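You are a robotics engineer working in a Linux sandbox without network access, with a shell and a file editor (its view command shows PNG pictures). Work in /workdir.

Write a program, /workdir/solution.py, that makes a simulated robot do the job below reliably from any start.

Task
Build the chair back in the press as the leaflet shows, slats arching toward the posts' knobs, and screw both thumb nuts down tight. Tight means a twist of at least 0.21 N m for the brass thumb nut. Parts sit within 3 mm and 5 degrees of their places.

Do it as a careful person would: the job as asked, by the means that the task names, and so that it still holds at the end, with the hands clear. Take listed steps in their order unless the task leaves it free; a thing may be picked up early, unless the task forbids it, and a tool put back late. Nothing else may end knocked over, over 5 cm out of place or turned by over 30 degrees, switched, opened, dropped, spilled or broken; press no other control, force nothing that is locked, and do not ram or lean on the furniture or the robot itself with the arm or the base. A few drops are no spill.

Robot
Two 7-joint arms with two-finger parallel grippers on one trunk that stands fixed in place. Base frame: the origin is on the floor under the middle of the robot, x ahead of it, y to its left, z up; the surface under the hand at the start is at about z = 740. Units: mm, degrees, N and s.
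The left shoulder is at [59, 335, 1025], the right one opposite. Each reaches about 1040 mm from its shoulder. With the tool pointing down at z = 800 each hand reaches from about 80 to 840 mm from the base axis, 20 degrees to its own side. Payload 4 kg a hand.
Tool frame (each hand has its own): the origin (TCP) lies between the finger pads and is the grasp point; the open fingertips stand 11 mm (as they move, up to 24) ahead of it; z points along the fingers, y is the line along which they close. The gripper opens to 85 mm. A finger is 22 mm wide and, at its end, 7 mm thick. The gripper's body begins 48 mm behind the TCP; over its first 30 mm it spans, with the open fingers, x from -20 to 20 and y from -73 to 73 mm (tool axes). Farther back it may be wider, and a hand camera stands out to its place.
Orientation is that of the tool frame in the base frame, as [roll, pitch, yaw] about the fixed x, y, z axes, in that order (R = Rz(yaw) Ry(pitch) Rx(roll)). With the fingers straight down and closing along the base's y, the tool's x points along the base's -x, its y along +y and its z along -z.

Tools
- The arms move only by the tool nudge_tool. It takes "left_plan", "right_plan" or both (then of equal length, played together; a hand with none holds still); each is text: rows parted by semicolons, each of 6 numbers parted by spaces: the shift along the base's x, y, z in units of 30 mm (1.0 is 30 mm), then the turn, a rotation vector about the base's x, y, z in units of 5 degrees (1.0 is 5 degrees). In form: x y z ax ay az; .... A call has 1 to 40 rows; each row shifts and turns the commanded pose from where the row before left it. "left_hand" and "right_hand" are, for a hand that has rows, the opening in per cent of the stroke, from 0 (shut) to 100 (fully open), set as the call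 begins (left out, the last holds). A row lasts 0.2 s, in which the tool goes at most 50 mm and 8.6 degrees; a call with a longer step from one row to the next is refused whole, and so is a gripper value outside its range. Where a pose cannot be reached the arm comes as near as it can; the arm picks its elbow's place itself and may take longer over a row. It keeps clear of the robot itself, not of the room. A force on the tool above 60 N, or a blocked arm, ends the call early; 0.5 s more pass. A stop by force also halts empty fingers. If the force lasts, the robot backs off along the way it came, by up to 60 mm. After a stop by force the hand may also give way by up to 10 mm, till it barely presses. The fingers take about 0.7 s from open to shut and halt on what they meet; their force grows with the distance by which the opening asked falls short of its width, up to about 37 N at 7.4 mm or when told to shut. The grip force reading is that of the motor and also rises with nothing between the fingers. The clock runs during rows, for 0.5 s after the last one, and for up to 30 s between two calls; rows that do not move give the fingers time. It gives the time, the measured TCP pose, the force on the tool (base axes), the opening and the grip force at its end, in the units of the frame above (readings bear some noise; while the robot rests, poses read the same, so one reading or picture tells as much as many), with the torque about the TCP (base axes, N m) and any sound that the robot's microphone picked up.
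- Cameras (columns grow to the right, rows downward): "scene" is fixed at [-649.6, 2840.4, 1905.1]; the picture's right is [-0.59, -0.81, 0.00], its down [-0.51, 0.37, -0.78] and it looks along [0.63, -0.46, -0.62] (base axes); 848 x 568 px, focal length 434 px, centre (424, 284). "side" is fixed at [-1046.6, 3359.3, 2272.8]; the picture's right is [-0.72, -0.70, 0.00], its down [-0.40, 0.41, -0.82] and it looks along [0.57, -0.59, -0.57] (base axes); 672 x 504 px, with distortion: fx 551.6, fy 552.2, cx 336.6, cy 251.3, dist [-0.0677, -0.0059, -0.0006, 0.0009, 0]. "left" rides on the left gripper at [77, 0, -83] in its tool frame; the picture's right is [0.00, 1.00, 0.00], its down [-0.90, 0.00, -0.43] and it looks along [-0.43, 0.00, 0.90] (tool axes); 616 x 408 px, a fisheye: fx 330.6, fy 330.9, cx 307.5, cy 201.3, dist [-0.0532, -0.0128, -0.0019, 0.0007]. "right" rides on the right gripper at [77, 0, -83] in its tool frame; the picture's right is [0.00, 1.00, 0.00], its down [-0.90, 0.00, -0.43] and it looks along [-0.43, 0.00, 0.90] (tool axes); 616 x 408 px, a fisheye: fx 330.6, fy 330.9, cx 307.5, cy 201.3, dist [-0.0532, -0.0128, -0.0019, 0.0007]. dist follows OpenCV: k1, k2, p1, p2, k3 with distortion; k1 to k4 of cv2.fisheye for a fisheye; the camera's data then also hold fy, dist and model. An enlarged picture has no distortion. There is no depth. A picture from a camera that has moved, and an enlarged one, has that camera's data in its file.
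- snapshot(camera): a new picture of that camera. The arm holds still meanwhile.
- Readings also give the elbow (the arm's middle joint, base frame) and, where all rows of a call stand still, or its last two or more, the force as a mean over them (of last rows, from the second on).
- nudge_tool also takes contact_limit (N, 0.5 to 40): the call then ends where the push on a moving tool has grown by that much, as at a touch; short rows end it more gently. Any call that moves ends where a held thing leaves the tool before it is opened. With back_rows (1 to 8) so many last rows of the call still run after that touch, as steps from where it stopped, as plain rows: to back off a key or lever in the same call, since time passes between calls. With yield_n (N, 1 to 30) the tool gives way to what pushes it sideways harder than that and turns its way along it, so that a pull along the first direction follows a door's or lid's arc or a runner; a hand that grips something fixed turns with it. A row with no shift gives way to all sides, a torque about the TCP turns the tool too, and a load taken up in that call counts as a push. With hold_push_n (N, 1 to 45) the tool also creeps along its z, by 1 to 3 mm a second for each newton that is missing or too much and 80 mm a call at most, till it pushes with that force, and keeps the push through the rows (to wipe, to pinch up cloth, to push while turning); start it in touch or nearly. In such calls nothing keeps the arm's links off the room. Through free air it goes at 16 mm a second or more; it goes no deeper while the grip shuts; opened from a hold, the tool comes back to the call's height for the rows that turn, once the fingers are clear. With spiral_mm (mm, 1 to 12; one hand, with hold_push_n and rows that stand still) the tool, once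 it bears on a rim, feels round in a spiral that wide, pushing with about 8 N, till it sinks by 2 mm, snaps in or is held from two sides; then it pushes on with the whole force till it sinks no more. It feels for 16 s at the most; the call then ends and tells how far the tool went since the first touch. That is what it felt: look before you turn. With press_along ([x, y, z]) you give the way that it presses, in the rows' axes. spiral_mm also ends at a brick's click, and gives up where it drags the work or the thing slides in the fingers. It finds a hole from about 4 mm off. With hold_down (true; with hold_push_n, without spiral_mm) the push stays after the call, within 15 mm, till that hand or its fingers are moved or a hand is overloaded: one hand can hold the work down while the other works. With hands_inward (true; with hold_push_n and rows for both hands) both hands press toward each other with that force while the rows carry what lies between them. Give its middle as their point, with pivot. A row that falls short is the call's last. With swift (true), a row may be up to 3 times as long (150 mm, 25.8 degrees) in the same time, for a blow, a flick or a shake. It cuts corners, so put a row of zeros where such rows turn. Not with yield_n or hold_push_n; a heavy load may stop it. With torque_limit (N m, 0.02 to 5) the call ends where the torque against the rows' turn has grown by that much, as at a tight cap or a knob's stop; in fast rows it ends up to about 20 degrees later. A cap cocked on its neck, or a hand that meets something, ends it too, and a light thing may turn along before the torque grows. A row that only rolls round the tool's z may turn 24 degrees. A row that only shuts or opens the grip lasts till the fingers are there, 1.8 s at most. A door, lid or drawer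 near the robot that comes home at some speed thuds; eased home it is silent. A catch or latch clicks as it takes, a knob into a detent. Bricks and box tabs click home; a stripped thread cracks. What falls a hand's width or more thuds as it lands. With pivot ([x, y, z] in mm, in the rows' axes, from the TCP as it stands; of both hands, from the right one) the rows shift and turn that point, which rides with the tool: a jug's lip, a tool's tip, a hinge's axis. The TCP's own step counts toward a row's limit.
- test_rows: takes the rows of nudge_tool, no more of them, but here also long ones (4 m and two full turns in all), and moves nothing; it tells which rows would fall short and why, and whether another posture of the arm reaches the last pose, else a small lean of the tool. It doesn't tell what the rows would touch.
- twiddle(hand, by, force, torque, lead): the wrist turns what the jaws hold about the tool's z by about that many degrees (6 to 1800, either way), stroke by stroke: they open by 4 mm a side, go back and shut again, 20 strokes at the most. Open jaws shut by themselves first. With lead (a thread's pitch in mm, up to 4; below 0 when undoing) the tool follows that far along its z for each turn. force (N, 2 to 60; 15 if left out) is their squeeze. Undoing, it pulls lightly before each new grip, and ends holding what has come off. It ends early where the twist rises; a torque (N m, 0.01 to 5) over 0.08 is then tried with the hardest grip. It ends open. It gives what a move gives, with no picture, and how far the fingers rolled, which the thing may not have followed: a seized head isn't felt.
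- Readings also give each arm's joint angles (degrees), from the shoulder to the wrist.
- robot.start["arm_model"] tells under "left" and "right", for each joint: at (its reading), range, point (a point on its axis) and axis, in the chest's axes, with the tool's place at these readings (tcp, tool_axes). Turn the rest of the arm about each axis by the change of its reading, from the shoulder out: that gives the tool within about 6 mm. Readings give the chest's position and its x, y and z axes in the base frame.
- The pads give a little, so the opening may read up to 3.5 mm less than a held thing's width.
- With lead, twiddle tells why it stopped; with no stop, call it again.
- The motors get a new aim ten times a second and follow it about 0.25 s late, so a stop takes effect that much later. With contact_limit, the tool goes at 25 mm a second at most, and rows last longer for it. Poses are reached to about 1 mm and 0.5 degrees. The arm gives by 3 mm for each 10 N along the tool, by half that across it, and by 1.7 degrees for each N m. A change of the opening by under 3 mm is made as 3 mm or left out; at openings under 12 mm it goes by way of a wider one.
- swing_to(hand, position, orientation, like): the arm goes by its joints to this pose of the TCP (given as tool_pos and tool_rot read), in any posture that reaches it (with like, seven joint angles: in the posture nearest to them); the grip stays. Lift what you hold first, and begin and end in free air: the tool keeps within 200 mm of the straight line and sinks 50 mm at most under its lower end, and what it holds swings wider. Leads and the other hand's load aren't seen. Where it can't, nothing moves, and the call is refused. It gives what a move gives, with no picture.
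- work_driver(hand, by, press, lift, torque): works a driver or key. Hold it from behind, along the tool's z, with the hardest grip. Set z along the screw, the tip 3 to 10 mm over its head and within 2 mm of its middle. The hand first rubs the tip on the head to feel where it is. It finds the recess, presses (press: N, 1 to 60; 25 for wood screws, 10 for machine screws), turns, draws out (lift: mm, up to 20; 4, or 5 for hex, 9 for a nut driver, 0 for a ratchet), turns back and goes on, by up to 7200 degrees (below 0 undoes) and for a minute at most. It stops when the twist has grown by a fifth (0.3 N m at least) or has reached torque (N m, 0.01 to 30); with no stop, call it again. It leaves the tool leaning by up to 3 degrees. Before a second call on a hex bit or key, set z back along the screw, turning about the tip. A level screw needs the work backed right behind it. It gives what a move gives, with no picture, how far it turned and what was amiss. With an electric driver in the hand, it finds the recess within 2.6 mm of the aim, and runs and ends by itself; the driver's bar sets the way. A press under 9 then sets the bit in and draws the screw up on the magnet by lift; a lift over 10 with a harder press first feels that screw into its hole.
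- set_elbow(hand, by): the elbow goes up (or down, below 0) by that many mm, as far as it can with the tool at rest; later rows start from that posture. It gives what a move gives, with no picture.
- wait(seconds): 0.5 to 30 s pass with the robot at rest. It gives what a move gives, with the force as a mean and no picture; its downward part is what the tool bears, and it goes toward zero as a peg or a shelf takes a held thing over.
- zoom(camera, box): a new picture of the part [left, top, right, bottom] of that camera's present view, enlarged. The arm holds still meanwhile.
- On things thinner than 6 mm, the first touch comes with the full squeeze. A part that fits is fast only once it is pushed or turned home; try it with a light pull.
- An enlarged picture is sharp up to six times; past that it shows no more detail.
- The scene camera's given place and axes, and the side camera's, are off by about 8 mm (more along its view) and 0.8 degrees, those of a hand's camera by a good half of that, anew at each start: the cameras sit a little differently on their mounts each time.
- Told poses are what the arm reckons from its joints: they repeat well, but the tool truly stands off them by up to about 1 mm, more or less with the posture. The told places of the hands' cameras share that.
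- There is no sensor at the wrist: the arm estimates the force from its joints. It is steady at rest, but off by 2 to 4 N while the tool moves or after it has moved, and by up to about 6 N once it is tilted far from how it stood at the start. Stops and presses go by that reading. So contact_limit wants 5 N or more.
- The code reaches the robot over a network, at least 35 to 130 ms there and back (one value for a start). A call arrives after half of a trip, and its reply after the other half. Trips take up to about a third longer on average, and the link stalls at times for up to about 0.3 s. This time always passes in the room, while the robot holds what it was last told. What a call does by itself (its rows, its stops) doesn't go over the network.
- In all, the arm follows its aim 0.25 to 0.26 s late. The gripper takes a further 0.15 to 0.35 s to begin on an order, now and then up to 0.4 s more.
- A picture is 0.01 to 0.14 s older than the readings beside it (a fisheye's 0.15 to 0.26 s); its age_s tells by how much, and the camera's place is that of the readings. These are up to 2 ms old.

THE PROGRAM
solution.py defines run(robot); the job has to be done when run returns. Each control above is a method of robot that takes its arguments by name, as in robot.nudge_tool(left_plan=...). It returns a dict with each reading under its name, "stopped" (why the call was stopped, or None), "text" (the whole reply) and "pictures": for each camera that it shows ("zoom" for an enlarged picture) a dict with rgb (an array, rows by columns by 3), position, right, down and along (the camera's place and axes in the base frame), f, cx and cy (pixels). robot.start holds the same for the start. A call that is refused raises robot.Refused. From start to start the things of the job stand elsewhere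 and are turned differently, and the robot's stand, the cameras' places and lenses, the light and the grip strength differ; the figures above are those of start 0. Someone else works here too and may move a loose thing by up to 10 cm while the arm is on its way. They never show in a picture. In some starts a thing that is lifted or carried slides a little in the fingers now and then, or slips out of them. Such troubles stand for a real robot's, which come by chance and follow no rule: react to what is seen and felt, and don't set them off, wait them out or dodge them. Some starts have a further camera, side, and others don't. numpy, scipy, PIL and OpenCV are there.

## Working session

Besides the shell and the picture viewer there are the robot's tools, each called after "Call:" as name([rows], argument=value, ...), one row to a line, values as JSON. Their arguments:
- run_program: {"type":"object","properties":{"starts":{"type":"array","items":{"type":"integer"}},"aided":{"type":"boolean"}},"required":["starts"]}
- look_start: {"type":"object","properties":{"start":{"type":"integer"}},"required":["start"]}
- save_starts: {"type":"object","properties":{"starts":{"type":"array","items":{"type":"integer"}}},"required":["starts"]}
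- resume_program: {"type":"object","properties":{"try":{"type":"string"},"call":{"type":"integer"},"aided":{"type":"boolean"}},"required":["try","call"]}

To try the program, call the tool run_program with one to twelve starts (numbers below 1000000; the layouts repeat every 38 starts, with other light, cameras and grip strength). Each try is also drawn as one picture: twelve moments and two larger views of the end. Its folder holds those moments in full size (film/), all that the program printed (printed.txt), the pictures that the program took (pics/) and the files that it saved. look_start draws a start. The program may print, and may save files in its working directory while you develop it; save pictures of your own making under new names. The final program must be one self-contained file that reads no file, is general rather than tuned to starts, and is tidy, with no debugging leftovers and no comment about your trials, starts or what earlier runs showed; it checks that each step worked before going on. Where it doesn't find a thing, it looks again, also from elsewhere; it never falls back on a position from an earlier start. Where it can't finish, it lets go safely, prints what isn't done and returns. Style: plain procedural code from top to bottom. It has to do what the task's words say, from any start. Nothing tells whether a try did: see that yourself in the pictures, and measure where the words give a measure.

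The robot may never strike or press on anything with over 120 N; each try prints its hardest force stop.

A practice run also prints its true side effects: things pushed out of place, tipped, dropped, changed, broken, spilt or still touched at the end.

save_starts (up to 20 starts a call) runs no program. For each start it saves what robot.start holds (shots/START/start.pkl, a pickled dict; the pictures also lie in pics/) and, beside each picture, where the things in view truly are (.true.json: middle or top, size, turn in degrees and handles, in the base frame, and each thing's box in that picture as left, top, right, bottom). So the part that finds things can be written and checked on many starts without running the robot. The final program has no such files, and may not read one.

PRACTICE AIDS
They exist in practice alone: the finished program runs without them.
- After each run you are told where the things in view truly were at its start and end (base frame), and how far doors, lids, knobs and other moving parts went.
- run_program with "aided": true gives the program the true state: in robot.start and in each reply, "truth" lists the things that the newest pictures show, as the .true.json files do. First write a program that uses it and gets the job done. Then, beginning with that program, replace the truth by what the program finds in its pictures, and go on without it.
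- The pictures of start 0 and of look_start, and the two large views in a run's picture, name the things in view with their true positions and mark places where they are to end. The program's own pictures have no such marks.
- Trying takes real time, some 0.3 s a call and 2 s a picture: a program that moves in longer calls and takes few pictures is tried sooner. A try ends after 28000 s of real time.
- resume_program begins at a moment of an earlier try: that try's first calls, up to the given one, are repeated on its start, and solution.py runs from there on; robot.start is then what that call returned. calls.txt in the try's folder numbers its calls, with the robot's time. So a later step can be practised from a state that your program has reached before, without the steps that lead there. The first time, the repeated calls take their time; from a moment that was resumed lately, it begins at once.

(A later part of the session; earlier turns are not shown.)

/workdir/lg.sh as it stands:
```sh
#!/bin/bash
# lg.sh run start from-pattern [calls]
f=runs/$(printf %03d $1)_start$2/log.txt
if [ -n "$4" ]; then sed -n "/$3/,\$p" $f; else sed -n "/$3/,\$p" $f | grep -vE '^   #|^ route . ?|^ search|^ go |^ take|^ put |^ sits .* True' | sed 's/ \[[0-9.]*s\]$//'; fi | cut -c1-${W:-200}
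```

```bash
cd /workdir && ./lg.sh 30 8 '=== rung' | head -120 | cut -c1-190
```

```text
=== rung at call 71 clock 67 real 85 goal (603.4 -50.2 851.0 y-90.0 t0.0)
 choose_grasp rung 0 left cost 2.0 w10.5/26.5/26.5 pick (452.7 300.6 885.2 y-75.2 t25.0) place (601.7 -47.2 918.2 y-60.0 t25.0)
 choose_grasp rung 1 left cost 1.8 w10.5/26.5/26.5 pick (499.6 325.7 885.4 y-30.2 t15.0) place (602.4 -48.4 918.4 y-60.0 t15.0)
 choose_grasp rung 2 left cost 1.8 w10.5/26.5/26.5 pick (547.3 353.0 885.4 y-30.2 t15.0) place (602.4 -48.4 918.4 y-60.0 t15.0)
  fit28 still_there rack l sure 0.74 ev 411 moved [ 0.9 -0.1  0.   0.   0.  -0.1] -> (518.5 296.1 740.0 y-60.2 t0.0) true rack d[  1.5   0.1 -11. ] y-60.0 t0
  fit29 still_there rung 2 l sure 0.57 ev 72 moved [ 0.3 -0.3  0.   0.   0.   0. ] -> (550.3 351.6 818.0 y-60.2 t0.0) true rung d[ 2.3 -0.4  0. ] y-60.0 t0
 look_at right True cost 0.2
  fit30 bearings rung 2 l sure 0.80 ev 29 moved [0.9 0.3 0.1 0.  0.  0. ] -> (604.2 -49.8 782.1 y0.0 t0.0) 
  fit31 bearings rung 2 r sure 0.69 ev 31 moved [ 0.3 -0.1  0.2  0.   0.  -0. ] -> (603.2 -54.2 782.2 y-0.0 t0.0) 
  fit32 measure_hold rung 2 lr sure 0.86 ev 139 moved [-0.1  2.  -0.9  0.1  0.   0. ] -> (635.4 -48.5 897.3 y-59.8 t0.1) true rung d[1.4 0.5 0.3] y-90.0 t0
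  fit33 measure_hold rung 2 lr sure 0.72 ev 97 moved [0.2 0.3 0.4 0.1 0.1 0. ] -> (604.2 -49.7 851.3 y-59.7 t0.1) true rung d[1.2 0.3 0.3] y-89.0 t0
  fit34 put rung 2 lr sure 0.75 ev 136 moved [-0.1 -0.2  0.2 -0.1  0.1 -0.1] -> (604.1 -50.0 851.3 y-60.0 t0.2) true rung d[1.1 0.  0.3] y-89.0 t0
=== rung at call 101 clock 114 real 124 goal (603.4 9.8 851.0 y-90.0 t0.0)
 choose_grasp rung 0 left cost 0.6 w10.5/26.5/26.5 pick (453.8 297.3 885.5 y-0.2 t5.0) place (602.9 10.3 918.5 y-45.0 t5.0)
 choose_grasp rung 1 left cost 0.5 w10.5/26.5/26.5 pick (501.5 324.6 885.5 y-0.2 t5.0) place (602.9 10.3 918.5 y-45.0 t5.0)
  fit35 still_there rack l sure 0.74 ev 325 moved [-0.   0.6  0.   0.   0.   0. ] -> (518.5 296.7 740.0 y-60.2 t0.0) true rack d[  1.5   0.7 -11. ] y-60.0 t0
  fit36 still_there rung 1 l sure 0.48 ev 69 moved [ 0.4 -0.1  0.   0.   0.  -0. ] -> (502.5 325.1 818.0 y-60.2 t0.0) true rung d[1.5 0.1 0. ] y-60.0 t0
 look_at right True cost 0.1
  fit37 bearings rung 1 l sure 0.75 ev 28 moved [ 1.   0.3  0.1  0.   0.  -0. ] -> (604.4 10.1 782.1 y-0.0 t0.0) 
  fit38 bearings rung 1 r sure 0.58 ev 23 moved [ 0.6 -0.3  0.2  0.   0.  -0.1] -> (603.5 5.6 782.2 y-0.1 t0.0) 
  fit39 measure_hold rung 1 lr sure 0.81 ev 127 moved [-0.5  1.5 -0.4 -0.2 -0.1  0. ] -> (602.9 11.5 897.2 y-44.7 t0.2) true rung d[ 0.9 -0.5  0.2] y-105.0 t0
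  fit40 measure_hold rung 1 lr sure 0.77 ev 115 moved [ 0.  -0.   0.7  0.   0.3  0. ] -> (604.5 10.0 851.4 y-45.1 t0.3) true rung d[ 1.5 -0.   0.4] y-105.0 t0
  fit41 put rung 1 lr sure 0.87 ev 153 moved [-0.2 -0.2  0.2 -0.1  0.1 -0. ] -> (604.2 9.9 851.3 y-45.0 t0.1) true rung d[ 1.2 -0.1  0.3] y-105.0 t0
=== rung at call 127 clock 148 real 151 goal (603.3 69.8 851.0 y-90.0 t0.0)
 choose_grasp rung 0 left cost 0.6 w10.5/26.5/26.5 pick (453.8 297.9 885.5 y-0.2 t5.0) place (602.8 70.2 918.5 y-30.0 t5.0)
  fit42 still_there rack l sure 0.74 ev 269 moved [-0.2 -0.5  0.   0.   0.   0. ] -> (518.3 296.2 740.0 y-60.2 t0.0) true rack d[  1.3   0.2 -11. ] y-60.0 t0
  fit43 still_there rung 0 l sure 0.50 ev 67 moved [0.4 0.  0.  0.  0.  0. ] -> (454.6 297.3 818.0 y-60.2 t0.0) true rung d[1.6 0.3 0. ] y-60.0 t0
 look_at right True cost 0.1
  fit44 bearings rung 0 l sure 0.82 ev 43 moved [1.1 0.3 0.2 0.  0.  0. ] -> (604.4 70.2 782.2 y0.0 t0.0) 
  fit45 bearings rung 0 r sure 0.55 ev 22 moved [ 0.5 -0.3 -0.   0.   0.   0. ] -> (603.3 65.6 782.0 y0.0 t0.0) 
  fit46 measure_hold rung 0 lr sure 0.84 ev 129 moved [-0.5  0.5  0.3 -0.2  0.1  0. ] -> (602.7 70.0 898.7 y-29.7 t0.4) true rung d[ 0.7  0.  -0.3] y-90.0 t1
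  fit47 measure_hold rung 0 lr sure 0.76 ev 112 moved [ 0.1  0.2  0.4 -0.1  0.1 -0. ] -> (604.9 70.3 851.2 y-30.1 t0.4) true rung d[0.9 0.3 0.2] y-90.0 t0
  fit48 put rung 0 lr sure 0.86 ev 145 moved [ 0.  -0.2  0.3 -0.2 -0.  -0. ] -> (604.4 69.9 851.4 y-30.0 t0.2) true rung d[ 1.4 -0.1  0.4] y-90.0 t0
=== slat at call 154 clock 178 real 176 goal (603.4 -235.5 851.0 y-90.0 t0.0)
 choose_grasp slat 0 right cost 3.3 w25/41/41 pick (481.9 237.5 897.3 y29.8 t25.0) place (597.7 -235.5 930.3 y0.0 t25.0)
 choose_grasp slat 1 right cost 4.0 w25/41/41 pick (529.6 264.9 897.3 y29.8 t25.0) place (597.7 -235.5 930.3 y0.0 t25.0)
 choose_grasp slat 2 right cost 5.4 w25/41/41 pick (575.3 291.1 896.5 y29.8 t35.0) place (595.4 -235.5 929.5 y0.0 t35.0)
  fit49 still_there rack r sure 0.72 ev 250 moved [-1.4 -0.5  0.   0.   0.  -0. ] -> (516.8 295.7 740.0 y-60.2 t0.0) true rack d[ -0.2  -0.3 -11. ] y-60.0 t0
  fit50 still_there slat 0 r sure 0.69 ev 53 moved [ 0.1 -0.2  0.   0.   0.  -0.2] -> (485.5 239.8 818.0 y-60.4 t0.0) true slat d[-0.3 -0.7  0. ] y-60.0 t0
 look_at left True cost 0.3
  fit51 bearings slat 0 r sure 0.49 ev 35 moved [-0.2 -0.4  0.1  0.   0.   0. ] -> (603.2 -235.8 782.1 y0.0 t0.0) 
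  fit52 bearings slat 0 l sure 0.73 ev 29 moved [ 0.2  1.7 -0.   0.   0.   0. ] -> (605.1 -222.2 782.0 y0.0 t0.0) 
  fit53 measure_hold slat 0 rl sure 0.77 ev 132 moved [ 0.1  0.  -1.3  0.3  0.  -0. ] -> (581.0 -212.8 896.7 y-89.8 t0.5) true slat d[-0.  -1.1 -0.4] y-90.0 t1
  fit54 measure_hold slat 0 rl sure 0.69 ev 117 moved [-0.3 -0.2  0.5  0.1  0.4  0. ] -> (603.3 -235.8 851.0 y-90.3 t0.4) true slat d[ 0.2 -1.1  0. ] y-90.0 t0
  fit55 put slat 0 rl sure 0.74 ev 126 moved [ 0.3 -0.6 -0.2 -0.   0.  -0.2] -> (603.5 -236.4 850.9 y-90.1 t0.0) true slat d[ 0.5 -1.7 -0.1] y-90.0 t0
=== slat at call 184 clock 222 real 210 goal (603.4 -175.5 851.0 y-90.0 t0.0)
 choose_grasp slat 1 right cost 3.4 w25/41/41 pick (528.1 264.4 897.3 y29.8 t25.0) place (597.7 -175.5 930.3 y0.0 t25.0)
 choose_grasp slat 2 left cost 3.5 w6/22/22 pick (578.8 298.1 884.0 y-60.2 t30.0) place (603.4 -171.4 917.0 y-90.0 t30.0)
  fit56 still_there rack r sure 0.71 ev 174 moved [ 0.   0.2  0.   0.   0.  -0. ] -> (516.9 295.9 740.0 y-60.2 t0.0) true rack d[ -0.1  -0.1 -11. ] y-60.0 t0
  fit57 still_there slat 1 r sure 0.72 ev 55 moved [ 0.1 -0.2  0.   0.   0.  -0.1] -> (533.2 267.2 818.0 y-60.4 t0.0) true slat d[ 0.4 -0.2  0. ] y-60.0 t0
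 look_at left True cost 0.9
  fit58 bearings slat 1 r sure 0.69 ev 34 moved [-0.3 -0.   0.1  0.   0.   0. ] -> (603.1 -175.5 782.1 y0.0 t0.0) 
  fit59 bearings slat 1 l sure 0.74 ev 36 moved [-0.1  0.5  0.1  0.   0.  -0. ] -> (604.8 -163.4 782.1 y-0.0 t0.0) 
  fit60 measure_hold slat 1 rl sure 0.74 ev 147 moved [ 0.4 -0.3 -1.3 -0.1 -0.1 -0.1] -> (571.7 -174.6 896.7 y-89.9 t0.1) true slat d[-0.3  0.1 -0.3] y-90.0 t0
  fit61 measure_hold slat 1 rl sure 0.79 ev 132 moved [ 0.2 -0.1  0.3  0.   0.2 -0. ] -> (603.7 -175.1 850.9 y-90.0 t0.2) true slat d[-0.3 -0.4 -0.1] y-90.0 t0
  fit62 put slat 1 rl sure 0.75 ev 120 moved [-0.1  0.6 -0.1  0.1  0.2  0.1] -> (603.0 -174.8 851.0 y-89.9 t0.2) true slat d[ 0.  -0.1 -0. ] y-90.0 t0
=== slat at call 212 clock 263 real 241 goal (603.4 -115.5 851.0 y-90.0 t0.0)
 choose_grasp slat 2 left cost 1.9 w6/22/22 pick (578.9 298.3 884.0 y-60.2 t30.0) place (603.4 -111.4 917.0 y-90.0 t30.0)
  fit63 still_there rack l sure 0.66 ev 97 moved [ 1.3  0.3  0.   0.   0.  -0.1] -> (518.1 296.2 740.0 y-60.3 t0.0) true rack d[  1.1   0.2 -11. ] y-60.0 t0
  fit64 still_there slat 2 l sure 0.65 ev 52 moved [ 0.3 -0.3  0.   0.   0.  -0.3] -> (582.4 294.7 818.0 y-60.6 t0.0) true slat d[1.5 0.2 0. ] y-60.0 t0
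 look_at right True cost 0.1
  fit65 bearings slat 2 l sure 0.74 ev 35 moved [0.5 0.3 0.1 0.  0.  0. ] -> (603.9 -115.1 782.1 y0.0 t0.0) 
  fit66 bearings slat 2 r sure 0.46 ev 14 moved [ 0.4 -0.6  0.   0.   0.  -0. ] -> (602.3 -127.6 782.0 y-0.0 t0.0) 
  fit67 measure_hold slat 2 lr sure 0.57 ev 83 moved [ 0.5  0.9  0.9  0.1 -0.1  0.1] -> (626.6 -91.9 898.5 y-89.7 t0.2) true slat d[ 0.6 -0.2  1.5] y-90.0 t0
  fit68 measure_hold slat 2 lr sure 0.58 ev 56 moved [ 0.1  0.2  1.3  0.4  0.3 -0.1] -> (604.4 -115.6 865.3 y-89.8 t0.5) true slat d[0.4 0.1 2.2] y-90.0 t0
 sits slat 2 False [ 0.5 -0.5 14.2  0.4  0.2  0.1]
 look_at right True cost 0.1
  fit69 bearings slat 2 l sure 0.72 ev 36 moved [0.5 0.2 0.1 0.  0.  0. ] -> (603.9 -115.2 782.1 y0.0 t0.0) 
  fit70 bearings slat 2 r sure 0.61 ev 33 moved [ 0.1 -0.6  0.1  0.   0.  -0. ] -> (602.0 -127.6 782.1 y-0.0 t0.0) 
  fit71 measure_hold slat 2 lr sure 0.70 ev 123 moved [ 0.2  0.5 -2.9 -0.3  0.  -0. ] -> (625.9 -91.7 895.0 y-90.4 t0.2) true slat d[ 0.9 -0.   0. ] y-91.0 t0
  fit72 measure_hold slat 2 lr sure 0.75 ev 113 moved [-0.   0.5 -0.   0.1 -0.1  0.1] -> (604.1 -115.0 850.7 y-89.8 t0.1) true slat d[ 1.1  0.7 -0.3] y-90.0 t0
  fit73 put slat 2 lr sure 0.72 ev 133 moved [-1.6  0.2 -0.1 -0.4 -1.3  0.1] -> (602.3 -115.0 850.9 y-89.8 t1.4) true slat d[ 0.3 -0.3 -0. ] y-90.0 t1
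=== post at call 251 clock 309 real 281 goal (603.4 -97.2 920.0 y-90.0 t180.0)
 choose_grasp post 1 right cost 1.3 w28/44/44 pick (440.4 -64.9 766.9 y91.5 t10.0) place (603.4 -86.5 932.9 y90.0 t10.0)
 look_at left True cost 0.0
  fit74 still_there post 1 l sure 0.68 ev 107 moved [ 1.   0.9  0.  -0.  -0.  -0. ] -> (441.7 -74.6 754.0 y-88.5 t180.0) true post d[1.7 0.4 0. ] y-89.0 t180
  fit75 still_there post 1 rr sure 0.50 ev 86 moved [-1. -0.  0. -0.  0.  0.] -> (440.7 -74.6 754.0 y-88.5 t180.0) true post d[0.7 0.4 0. ] y-89.0 t180
 look_at left True cost 0.6
  fit76 bearings post 1 rr sure 0.60 ev 145 moved [ 0.4 -0.4  0.2  0.   0.  -0. ] -> (603.8 -97.6 906.2 y-0.0 t0.0) 
  fit77 bearings post 1 l sure 0.52 ev 116 moved [ 0.7  0.4  0.4  0.   0.  -0.3] -> (612.0 106.7 906.4 y-0.3 t0.0) 
  fit78 measure_hold post 1 rrl sure 0.77 ev 107 moved [ 0.6 -0.7  1.4 -0.4  0.   0.1] -> (571.9 -97.7 979.6 y-89.9 t179.6) true post d[0.9 0.3 1.6] y-90.0 t180
  fit79 measure_hold post 1 rrl sure 0.21 ev 85 moved [ 0.  -1.1  1.8 -5.   0.2  0.1] -> (604.1 -98.2 935.6 y-89.8 t175.3) true post d[ 0.1 -2.2  1.6] y-90.0 t176
  fit80 measure_hold post 1 rrl sure 0.75 ev 104 moved [ 0.   1.1  1.8 -5.1  0.2  0.1] -> (604.1 -96.0 935.5 y-89.9 t175.2) true post d[0.1 0.  1.5] y-90.0 t176
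 sits post 1 False [ 0.4  1.6 15.3 -4.8 -0.1  0.2]
 look_at left True cost 0.0
  fit81 bearings post 1 rr sure 0.46 ev 74 moved [ 0.3 -1.  -0.   0.   0.   0.1] -> (603.6 -98.2 906.0 y0.1 t0.0) 
  fit82 bearings post 1 l sure 0.45 ev 72 moved [ 0.9  0.5  0.9  0.   0.  -0.1] -> (612.3 106.8 906.9 y-0.1 t0.0) 
  fit83 measure_hold post 1 rrl sure 0.60 ev 106 moved [-0.5 -1.  -0.6 -0.   0.1  0.1] -> (570.6 -99.3 978.1 y-90.2 t179.4) true post d[ 0.6 -1.3  1.1] y-90.0 t179
  fit84 measure_hold post 1 rrl sure 0.64 ev 114 moved [ 0.2 -0.  -0.  -0.3  0.1 -0.1] -> (604.1 -98.2 920.8 y-90.1 t179.5) true post d[ 0.1 -1.2  0.8] y-90.0 t180
  fit85 put post 1 rrl sure 0.63 ev 159 moved [-0.3  0.   1.1 -0.5  0.1 -0.2] -> (603.4 -98.2 921.1 y-90.1 t179.5) true post d[ 0.4 -1.2  1.1] y-90.0 t180
 sits post 1 False [-0.3  0.   1.1 -0.5  0.1 -0.2]
  !! put raised Trouble('the post does not sit right')
 choose_grasp post 1 right cost 0.4 w28/44/44 pick (603.2 -86.4 933.9 y89.8 t9.5) place (603.4 -86.5 932.9 y90.0 t10.0)
 look_at left True cost 0.1
  fit86 still_there post 1 l sure 0.40 ev 101 moved [ 1.   3.7  0.  -0.  -0.   0. ] -> (604.2 -93.5 921.1 y-90.1 t179.5) true post d[1.2 3.5 1.1] y-90.0 t180
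  fit87 still_there post 1 rr sure 0.50 ev 83 moved [-0.5 -0.   0.  -0.  -0.   0.1] -> (603.7 -93.5 921.1 y-90.1 t179.5) true post d[0.7 3.5 1.1] y-90.0 t180
 look_at left True cost 0.5
  fit88 bearings post 1 rr sure 0.44 ev 92 moved [ 0.1 -0.9 -0.   0.   0.   0.1] -> (603.5 -98.0 906.0 y0.1 t0.0) 
  fit89 bearings post 1 l sure 0.28 ev -8 moved [ 0.9  0.3  0.4  0.   0.  -0. ] -> (612.3 106.6 906.4 y-0.0 t0.0) 
  fit90 measure_hold post 1 rrl sure 0.80 ev 111 moved [ 0.1 -4.1 -1.4  0.3  0.   0.1] -> (571.5 -101.2 976.5 y-90.1 t179.8) true post d[ 0.5 -0.2  0.5] y-90.0 t180
  fit91 measure_hold post 1 rrl sure 0.78 ev 113 moved [-0.  -0.1 -0.3 -0.   0.   0.1] -> (603.2 -97.7 920.0 y-90.1 t179.6) true post d[ 0.2 -0.7  0. ] y-90.0 t180
  fit92 put post 1 rrl sure 0.78 ev 151 moved [-0.3  0.2 -0.1 -0.3  0.2 -0.2] -> (603.3 -97.8 919.9 y-90.1 t179.7) true post d[ 0.3 -0.8 -0.1] y-90.0 t180
=== saddle at call 332 clock 395 real 370 goal (603.3 39.8 934.0 y90.0 t0.0)
 choose_grasp saddle 0 right cost 1.9 w50/66/66 pick (413.2 -404.0 765.1 y-125.0 t20.0) place (603.3 37.6 947.1 y90.0 t20.0)
 choose_grasp saddle 1 right cost 2.3 w28/44/44 pick (754.1 -497.9 778.4 y-8.5 t20.0) place (598.8 39.8 960.4 y0.0 t20.0)
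  fit93 still_there saddle 0 r sure 0.71 ev 47 moved [-0.4  0.   0.   0.   0.   0.2] -> (411.5 -405.8 752.0 y55.2 t0.0) true saddle d[0.5 0.2 0. ] y55.0 t0
  fit94 bearings saddle 0 r sure 0.63 ev 25 moved [ 0.1  2.1  0.1  0.   0.  -0.1] -> (603.4 42.0 922.1 y-0.1 t0.0) 
  fit95 measure_hold saddle 0 r sure 0.68 ev 57 moved [-0.  -1.  -1.4 -0.5 -0.  -0. ] -> (602.9 39.1 975.7 y89.7 t0.5) true saddle d[-0.1 -0.9 -1.3] y-90.0 t0
  fit96 measure_hold saddle 0 r sure 0.73 ev 62 moved [0.1 0.2 0.  0.3 0.  0. ] -> (603.8 39.9 931.9 y89.7 t0.5) true saddle d[ 0.8 -1.1 -1.1] y-90.0 t1
  fit97 put saddle 0 r sure 0.77 ev 53 moved [ 0.9  0.1 -1.2 -1.4 -1.4  0.4] -> (604.3 39.9 932.9 y90.3 t2.0) true saddle d[ 1.3 -1.1 -1.1] y-90.0 t0
=== saddle at call 355 clock 437 real 400 goal (603.4 -205.2 934.0 y90.0 t0.0)
 choose_grasp saddle 1 right cost 2.0 w28/44/44 pick (754.1 -497.9 778.4 y-8.5 t20.0) place (598.9 -205.2 960.4 y0.0 t20.0)
  fit98 still_there saddle 1 r sure 0.80 ev 39 moved [-1.3  0.4  0.   0.   0.  -0.1] -> (757.3 -498.2 752.0 y-98.6 t0.0) true saddle d[ 0.3 -0.2  0. ] y-99.0 t0
  !! take raised Lost(array([ 758.54, -498.58,  752.  ]), 'could not get hold of the saddle')
 look_at right True cost 0.1
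 spot saddle 0.81(828 -496 80) 0.56(526 -356 0)
  fit99 recognise saddle 1 r sure 0.65 ev 40 moved [-1.9 -0.5  0.   0.   0.   0.8] -> (826.6 -496.5 752.0 y80.8 t0.0) true saddle d[-0.4 -0.5  0. ] y-99.0 t0
 choose_grasp saddle 1 none
 plan_drag right (818.7 -496.5 797.0 y0.0 t140.0) [-27.05  -7.25   0.  ]
  !! take raised Lost(array([ 791.66, -503.79,  796.98]), 'the saddle lies where it cannot be gripped')
```

```bash
cd /workdir && W=215 ./lg.sh 30 11 '=== nut' | head -60; W=250 ./lg.sh 30 11 '=== nut' 1 | tail -42 | cut -c1-230 | grep -v route
```

```text
=== nut at call 401 clock 527 real 451 goal (753.6 249.6 983.4 y-0.1 t0.0)
 choose_grasp nut 0 left cost 2.3 w31/47/47 pick (468.5 -80.5 767.6 y-116.1 t30.0) place (745.7 251.7 1003.5 y-15.1 t30.0)
 choose_grasp nut 1 left cost 3.3 w31/47/47 pick (608.6 -246.1 766.4 y-73.1 t40.0) place (743.2 252.4 1002.3 y-15.1 t40.0)
  fit118 still_there nut 0 l sure 0.90 ev 62 moved [-0.1 -0.4  0.   0.   0.  -1.9] -> (464.8 -88.2 747.5 y-103.0 t0.0) true nut d[ 0.8 -0.2  0.5] y77.0 t0
  !! go raised Trouble('stopped (left hand): the held thing left the tool; the commanded pose is now the measured one')
  !! put raised Trouble('stopped (left hand): the held thing left the tool; the commanded pose is now the measured one')
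 put_back 
 look_at right True cost 0.8
 spot nut 0.88(648 0 -89) 0.48(723 -250 -89)
  fit119 recognise nut 0 r sure 0.43 ev 16 moved [-0.9 -0.7  0.   0.   0.  -3. ] -> (647.1 -1.2 747.5 y-93.0 t0.0) true nut d[-2.9 -2.2  0.5] y-103.0 t180
 look_at left True cost 0.1
 spot nut 0.48(573 554 -89) 0.46(786 267 -89)
  fit120 recognise nut 0 l sure 0.16 ev -10 moved [ 2.  -2.4  0.   0.   0.  -3.9] -> (575.6 552.1 747.5 y-93.9 t0.0) 
 look_at right True cost 0.7
 spot nut 0.92(647 2 -89) 0.51(605 -257 -89)
  fit121 recognise nut 0 r sure 0.54 ev 32 moved [ -0.2  -1.7   0.    0.    0.  -11.2] -> (647.8 0.4 747.5 y-101.2 t0.0) true nut d[-2.2 -0.6  0.5] y-103.0 t180
 choose_grasp nut 0 left cost 1.6 w31/47/47 pick (647.3 8.6 767.6 y-86.2 t30.0) place (745.7 251.7 1003.5 y-15.1 t30.0)
 choose_grasp nut 1 left cost 2.8 w31/47/47 pick (608.6 -246.1 766.4 y-73.1 t40.0) place (743.2 252.4 1002.3 y-15.1 t40.0)
  fit122 still_there nut 0 l sure 0.62 ev 32 moved [ 3.  -0.1  0.   0.   0.  -1.4] -> (650.8 0.3 747.5 y-102.6 t0.0) true nut d[ 0.8 -0.7  0.5] y-103.0 t180
  fit123 bearings nut 0 l sure 0.73 ev 14 moved [-0.2 -0.   0.   0.   0.   0. ] -> (753.4 249.5 975.9 y0.0 t0.0) 
  fit124 measure_hold nut 0 l sure 0.66 ev 57 moved [ 1.1 -0.8 -4.4 -0.3 -1.1 -0. ] -> (786.8 248.3 1022.2 y-30.1 t1.2) true nut d[ 0.8 -0.7 -3.8] y-30.0 t180
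  fit125 measure_hold nut 0 l sure 0.68 ev 64 moved [-0.5  0.1 -0.4  0.2  0.9 -0. ] -> (753.4 249.3 981.4 y-30.2 t1.1) true nut d[ 0.4 -0.7 -4.6] y-30.0 t179
  fit126 put nut 0 l sure 0.41 ev 12 moved [-1.5  0.8 -0.4 -0.2 -0.5  0.1] -> (751.9 250.3 983.0 y-29.9 t0.5) true nut d[-1.1  0.3  7. ] y-29.0 t180
 plan_strokes {'hand': 'left', 'stroke': [30, 30, 90], 'sunk': 0.0}
  fit127 measure_nut nut 0 l sure 0.92 ev 61 moved [  0.1  -0.7 -10.9   0.   -0.    0.6] -> (753.8 248.9 972.5 y-29.5 t0.0) true nut d[ 0.8 -1.1 -3.5] y-29.0 t180
 measure_nut sunk 0.00
  !! stroke raised Trouble('could not get hold of a nut')
  !! screw raised Trouble('could not get hold of a nut')
=== end clock 615 real 510
   #436 576s nudge l [650.5, 9.1, 767.6] [-179.9, -29.8, -87.5] F [-0.6, 0.5, -0.8] T [0.12, 0.16, 0.15] w 46.7 J [2, 63, -28, 68, -4, 41, 76] {'contact_limit': 10} 
   #437 578s nudge l [650.5, 9.2, 767.8] [-179.9, -29.8, -87.5] F [-0.4, 0.5, -0.7] T [0.09, 0.16, 0.14] w 30.8 J [2, 63, -28, 68, -4, 41, 76] {'left_hand': 0.0} 
   #438 580s nudge l [649.6, 8.9, 818.3] [-179.9, -29.8, -87.5] F [-0.4, 0.6, -2.0] T [-0.1, -0.01, 0.21] w 30.8 J [2, 59, -29, 68, -4, 46, 74]  
 take  [8.8s]
   #439 582s swing l [544.3, 76.1, 1127.0] [171.0, -22.0, -55.8] F [-0.7, -1.0, -1.8] T [0.09, -0.07, 0.0] w 30.8 J [7, 23, -14, 67, -14, 77, 39]  
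   #440 584s swing l [778.1, 251.4, 1046.6] [179.9, -30.1, -14.9] F [-1.1, -0.6, -0.7] T [0.23, -0.15, 0.2] w 30.8 J [10, 38, 15, 60, -20, 54, 21]  
   #441 585s nudge l [777.8, 251.3, 1046.7] [179.9, -30.1, -15.0] F [-1.1, -0.7, -0.9] T [0.22, -0.14, 0.2] w 30.8 J [10, 38, 15, 60, -20, 54, 21]  
 go left [4.2s]
  fit123 bearings nut 0 l sure 0.73 ev 14 moved [-0.2 -0.   0.   0.   0.   0. ] -> (753.4 249.5 975.9 y0.0 t0.0)  [0.0s]
  fit124 measure_hold nut 0 l sure 0.66 ev 57 moved [ 1.1 -0.8 -4.4 -0.3 -1.1 -0. ] -> (786.8 248.3 1022.2 y-30.1 t1.2) true nut d[ 0.8 -0.7 -3.8] y-30.0 t180 [0.0s]
   #443 587s nudge l [744.7, 252.4, 1026.3] [-179.9, -28.6, -15.2] F [0.7, 0.2, -1.5] T [0.01, 0.1, -0.1] w 30.8 J [12, 34, 14, 69, -19, 49, 22]  
   #444 588s nudge l [745.5, 252.0, 1006.6] [-179.9, -28.7, -15.2] F [-0.3, 0.9, -0.9] T [-0.09, 0.01, 0.03] w 30.8 J [11, 35, 14, 72, -19, 46, 23] {'contact_limit': 8} 
  fit125 measure_hold nut 0 l sure 0.68 ev 64 moved [-0.5  0.1 -0.4  0.2  0.9 -0. ] -> (753.4 249.3 981.4 y-30.2 t1.1) true nut d[ 0.4 -0.7 -4.6] y-30.0 t179 [0.0s]
 sits nut 0 True [-0.  -0.2 -2.   0.3  1.1 -0.1] [0.0s]
   #446 590s nudge l [745.7, 252.0, 1006.8] [-179.9, -28.7, -15.2] F [-0.3, 0.7, -0.2] T [-0.07, 0.01, 0.05] w 47.2 J [11, 35, 14, 72, -19, 46, 23] {'left_hand': 55.29} 
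   #447 591s nudge l [712.5, 260.9, 1068.0] [-179.9, -28.7, -15.2] F [0.4, 0.2, -0.6] T [-0.14, 0.11, -0.11] w 47.2 J [12, 28, 15, 72, -17, 53, 21]  
  fit126 put nut 0 l sure 0.41 ev 12 moved [-1.5  0.8 -0.4 -0.2 -0.5  0.1] -> (751.9 250.3 983.0 y-29.9 t0.5) true nut d[-1.1  0.3  7. ] y-29.0 t180 [0.0s]
 sits nut 0 True [-1.5  0.8 -0.4 -0.2 -0.5  0.1] [0.0s]
 put  [10.3s]
 plan_strokes {'hand': 'left', 'stroke': [30, 30, 90], 'sunk': 0.0} [0.2s]
   #449 595s swing l [717.4, 227.6, 1063.3] [-179.8, -30.1, 30.0] F [-0.2, 0.4, 1.6] T [-0.03, 0.16, 0.04] w 47.2 J [41, 39, 48, 63, -12, 62, -34]  
   #450 596s nudge l [717.4, 227.9, 1063.1] [-179.8, -30.1, 30.0] F [-0.3, 0.3, 1.6] T [-0.03, 0.14, 0.03] w 47.2 J [41, 39, 48, 63, -12, 62, -34]  
 go left [2.0s]
   #451 597s nudge l [717.3, 227.8, 1063.2] [-179.8, -30.1, 30.0] F [-0.2, 0.3, 1.6] T [-0.03, 0.16, 0.03] w 42.4 J [41, 39, 48, 63, -12, 62, -34] {'left_hand': 49.41} 
   #452 601s nudge l [746.7, 246.4, 1002.7] [-179.7, -30.1, 30.0] F [0.5, -1.0, 1.6] T [0.02, 0.26, 0.06] w 42.4 J [37, 44, 45, 64, -14, 55, -32] {'contact_limit': 10} 
  fit127 measure_nut nut 0 l sure 0.92 ev 61 moved [  0.1  -0.7 -10.9   0.   -0.    0.6] -> (753.8 248.9 972.5 y-29.5 t0.0) true nut d[ 0.8 -1.1 -3.5] y-29.0 t180 [0.0s]
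 measure_nut sunk 0.00 [0.8s]
   #454 603s nudge l [746.9, 246.2, 1004.5] [-179.9, -30.2, 30.1] F [0.3, -0.8, 3.9] T [0.03, 0.19, 0.0] w 16.7 J [37, 44, 45, 64, -14, 55, -32] {'left_hand': 0.0} 
   #455 604s nudge l [746.9, 246.2, 1003.4] [-179.9, -30.1, 30.1] F [0.3, -0.1, 1.5] T [-0.06, 0.34, 0.07] w 42.1 J [37, 44, 45, 65, -14, 55, -32] {'left_hand': 49.41} 
  !! stroke raised Trouble('could not get hold of a nut')
   #456 605s nudge l [747.0, 246.2, 1003.7] [-179.9, -30.2, 30.1] F [0.3, -0.2, 1.5] T [-0.06, 0.34, 0.08] w 42.1 J [37, 44, 45, 65, -14, 55, -32] {'left_hand': 49.41} 
   #457 606s nudge l [716.3, 229.0, 1063.9] [-179.9, -30.2, 30.1] F [1.4, -0.8, 1.2] T [0.17, 0.46, 0.14] w 42.1 J [41, 39, 48, 63, -12, 62, -33]  
  !! screw raised Trouble('could not get hold of a nut')
   #458 609s swing r [321.7, -328.8, 1271.4] [-179.6, -30.1, -0.2] F [0.6, 2.1, -2.8] T [-0.3, -0.1, -0.19] w 85.3 J [0, -25, 0, 90, 0, 85, 0]  
   #459 610s nudge r [321.9, -328.7, 1271.1] [-179.6, -30.0, -0.2] F [0.5, 1.9, -3.0] T [-0.28, -0.13, -0.18] w 85.3 J [0, -25, 0, 90, 0, 85, 0]  
   #460 614s swing l [298.5, 495.2, 1220.8] [-180.0, -25.0, 35.0] F [0.7, -0.6, 0.6] T [-0.02, 0.32, 0.09] w 42.1 J [-33, -20, 0, 95, 0, 80, 0]  
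   #461 615s nudge l [298.9, 495.4, 1220.7] [-180.0, -24.9, 34.9] F [0.6, -0.5, 0.5] T [-0.02, 0.31, 0.08] w 42.1 J [-33, -20, 0, 95, 0, 80, 0]  
=== end clock 615 real 510
```

```bash
cd /workdir && python3 fv.py 30:11:118r 30:11:122r 30:11:124 30:11:125r 30:11:127r 30:11:121r; grep -n -B8 -A6 'held thing left' runs/030_start11/log.txt | head -30 | cut -c1-200
```

```text
609-   #406 536s nudge l [479.1, -61.7, 807.1] [179.9, -30.2, -118.1] F [-0.6, 0.3, -2.2] T [-0.07, 0.12, 0.02] w 47.5 J [25, 51, -2, 82, -36, 53, 114]  
610-   #407 537s nudge l [479.6, -60.8, 807.1] [-179.9, -29.7, -118.2] F [-0.8, -0.2, -2.3] T [-0.04, 0.06, 0.03] w 47.5 J [25, 50, -2, 82, -35, 52, 114]  
611-   #408 538s nudge l [479.1, -61.5, 806.2] [-180.0, -30.1, -117.9] F [-0.6, -0.1, -2.8] T [-0.05, 0.13, 0.06] w 47.5 J [25, 50, -2, 82, -36, 52, 114]  
612-   #409 541s nudge l [468.2, -81.6, 767.1] [179.9, -30.1, -117.9] F [-0.7, -0.2, -1.1] T [0.13, 0.0, 0.04] w 47.5 J [27, 54, -4, 83, -37, 47, 115] {'contact_limit': 10} 
613-   #410 543s nudge l [468.4, -81.4, 767.4] [179.9, -30.1, -117.9] F [-0.8, -0.2, -1.0] T [0.15, 0.03, 0.07] w 30.8 J [27, 54, -4, 83, -37, 47, 115] {'left_hand': 0.0} 
614-   #411 544s nudge l [467.9, -80.9, 817.1] [-180.0, -30.0, -117.9] F [0.0, -0.7, -2.9] T [0.06, 0.14, -0.01] w 30.8 J [27, 49, -3, 82, -35, 52, 111]  
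615- take  [10.3s]
616- route left 2 [0.2s]
617:   #412 548s swing l [653.0, -38.0, 1007.2] [-175.3, -30.6, -75.3] F [-0.9, 0.2, -0.5] T [-0.17, 0.01, -0.04] w 0.0 J [24, 39, 3, 64, -28, 56, 63]  STOP heard: thud | stopped (left hand): the held
618:  !! go raised Trouble('stopped (left hand): the held thing left the tool; the commanded pose is now the measured one')
619:  !! put raised Trouble('stopped (left hand): the held thing left the tool; the commanded pose is now the measured one')
620-   #413 549s nudge l [652.8, -37.7, 1007.6] [-175.3, -30.6, -75.3] F [-0.8, 0.4, -0.7] T [-0.2, -0.01, 0.03] w 46.7 J [24, 39, 3, 64, -28, 56, 63] {'left_hand': 55.29} 
621-   #414 551s nudge l [637.8, -5.0, 1067.6] [-175.2, -30.6, -75.3] F [-0.3, -0.3, 0.3] T [0.36, 0.09, -0.02] w 46.7 J [22, 33, 3, 63, -27, 62, 63]  
622- put_back  [1.3s]
623- route right 2 [0.1s]
624-   #415 553s swing r [594.8, -184.2, 1141.3] [178.1, -37.9, 35.8] F [2.2, -0.4, -1.7] T [-0.1, 0.11, 0.24] w 40.5 J [-5, 9, -14, 90, -17, 46, 35]  
625-   #416 555s swing r [499.7, -118.1, 1061.3] [-176.1, -36.3, 41.6] F [0.4, -0.2, -1.3] T [0.16, -0.22, 0.0] w 40.5 J [-5, 6, -20, 109, -29, 37, 47]  
```

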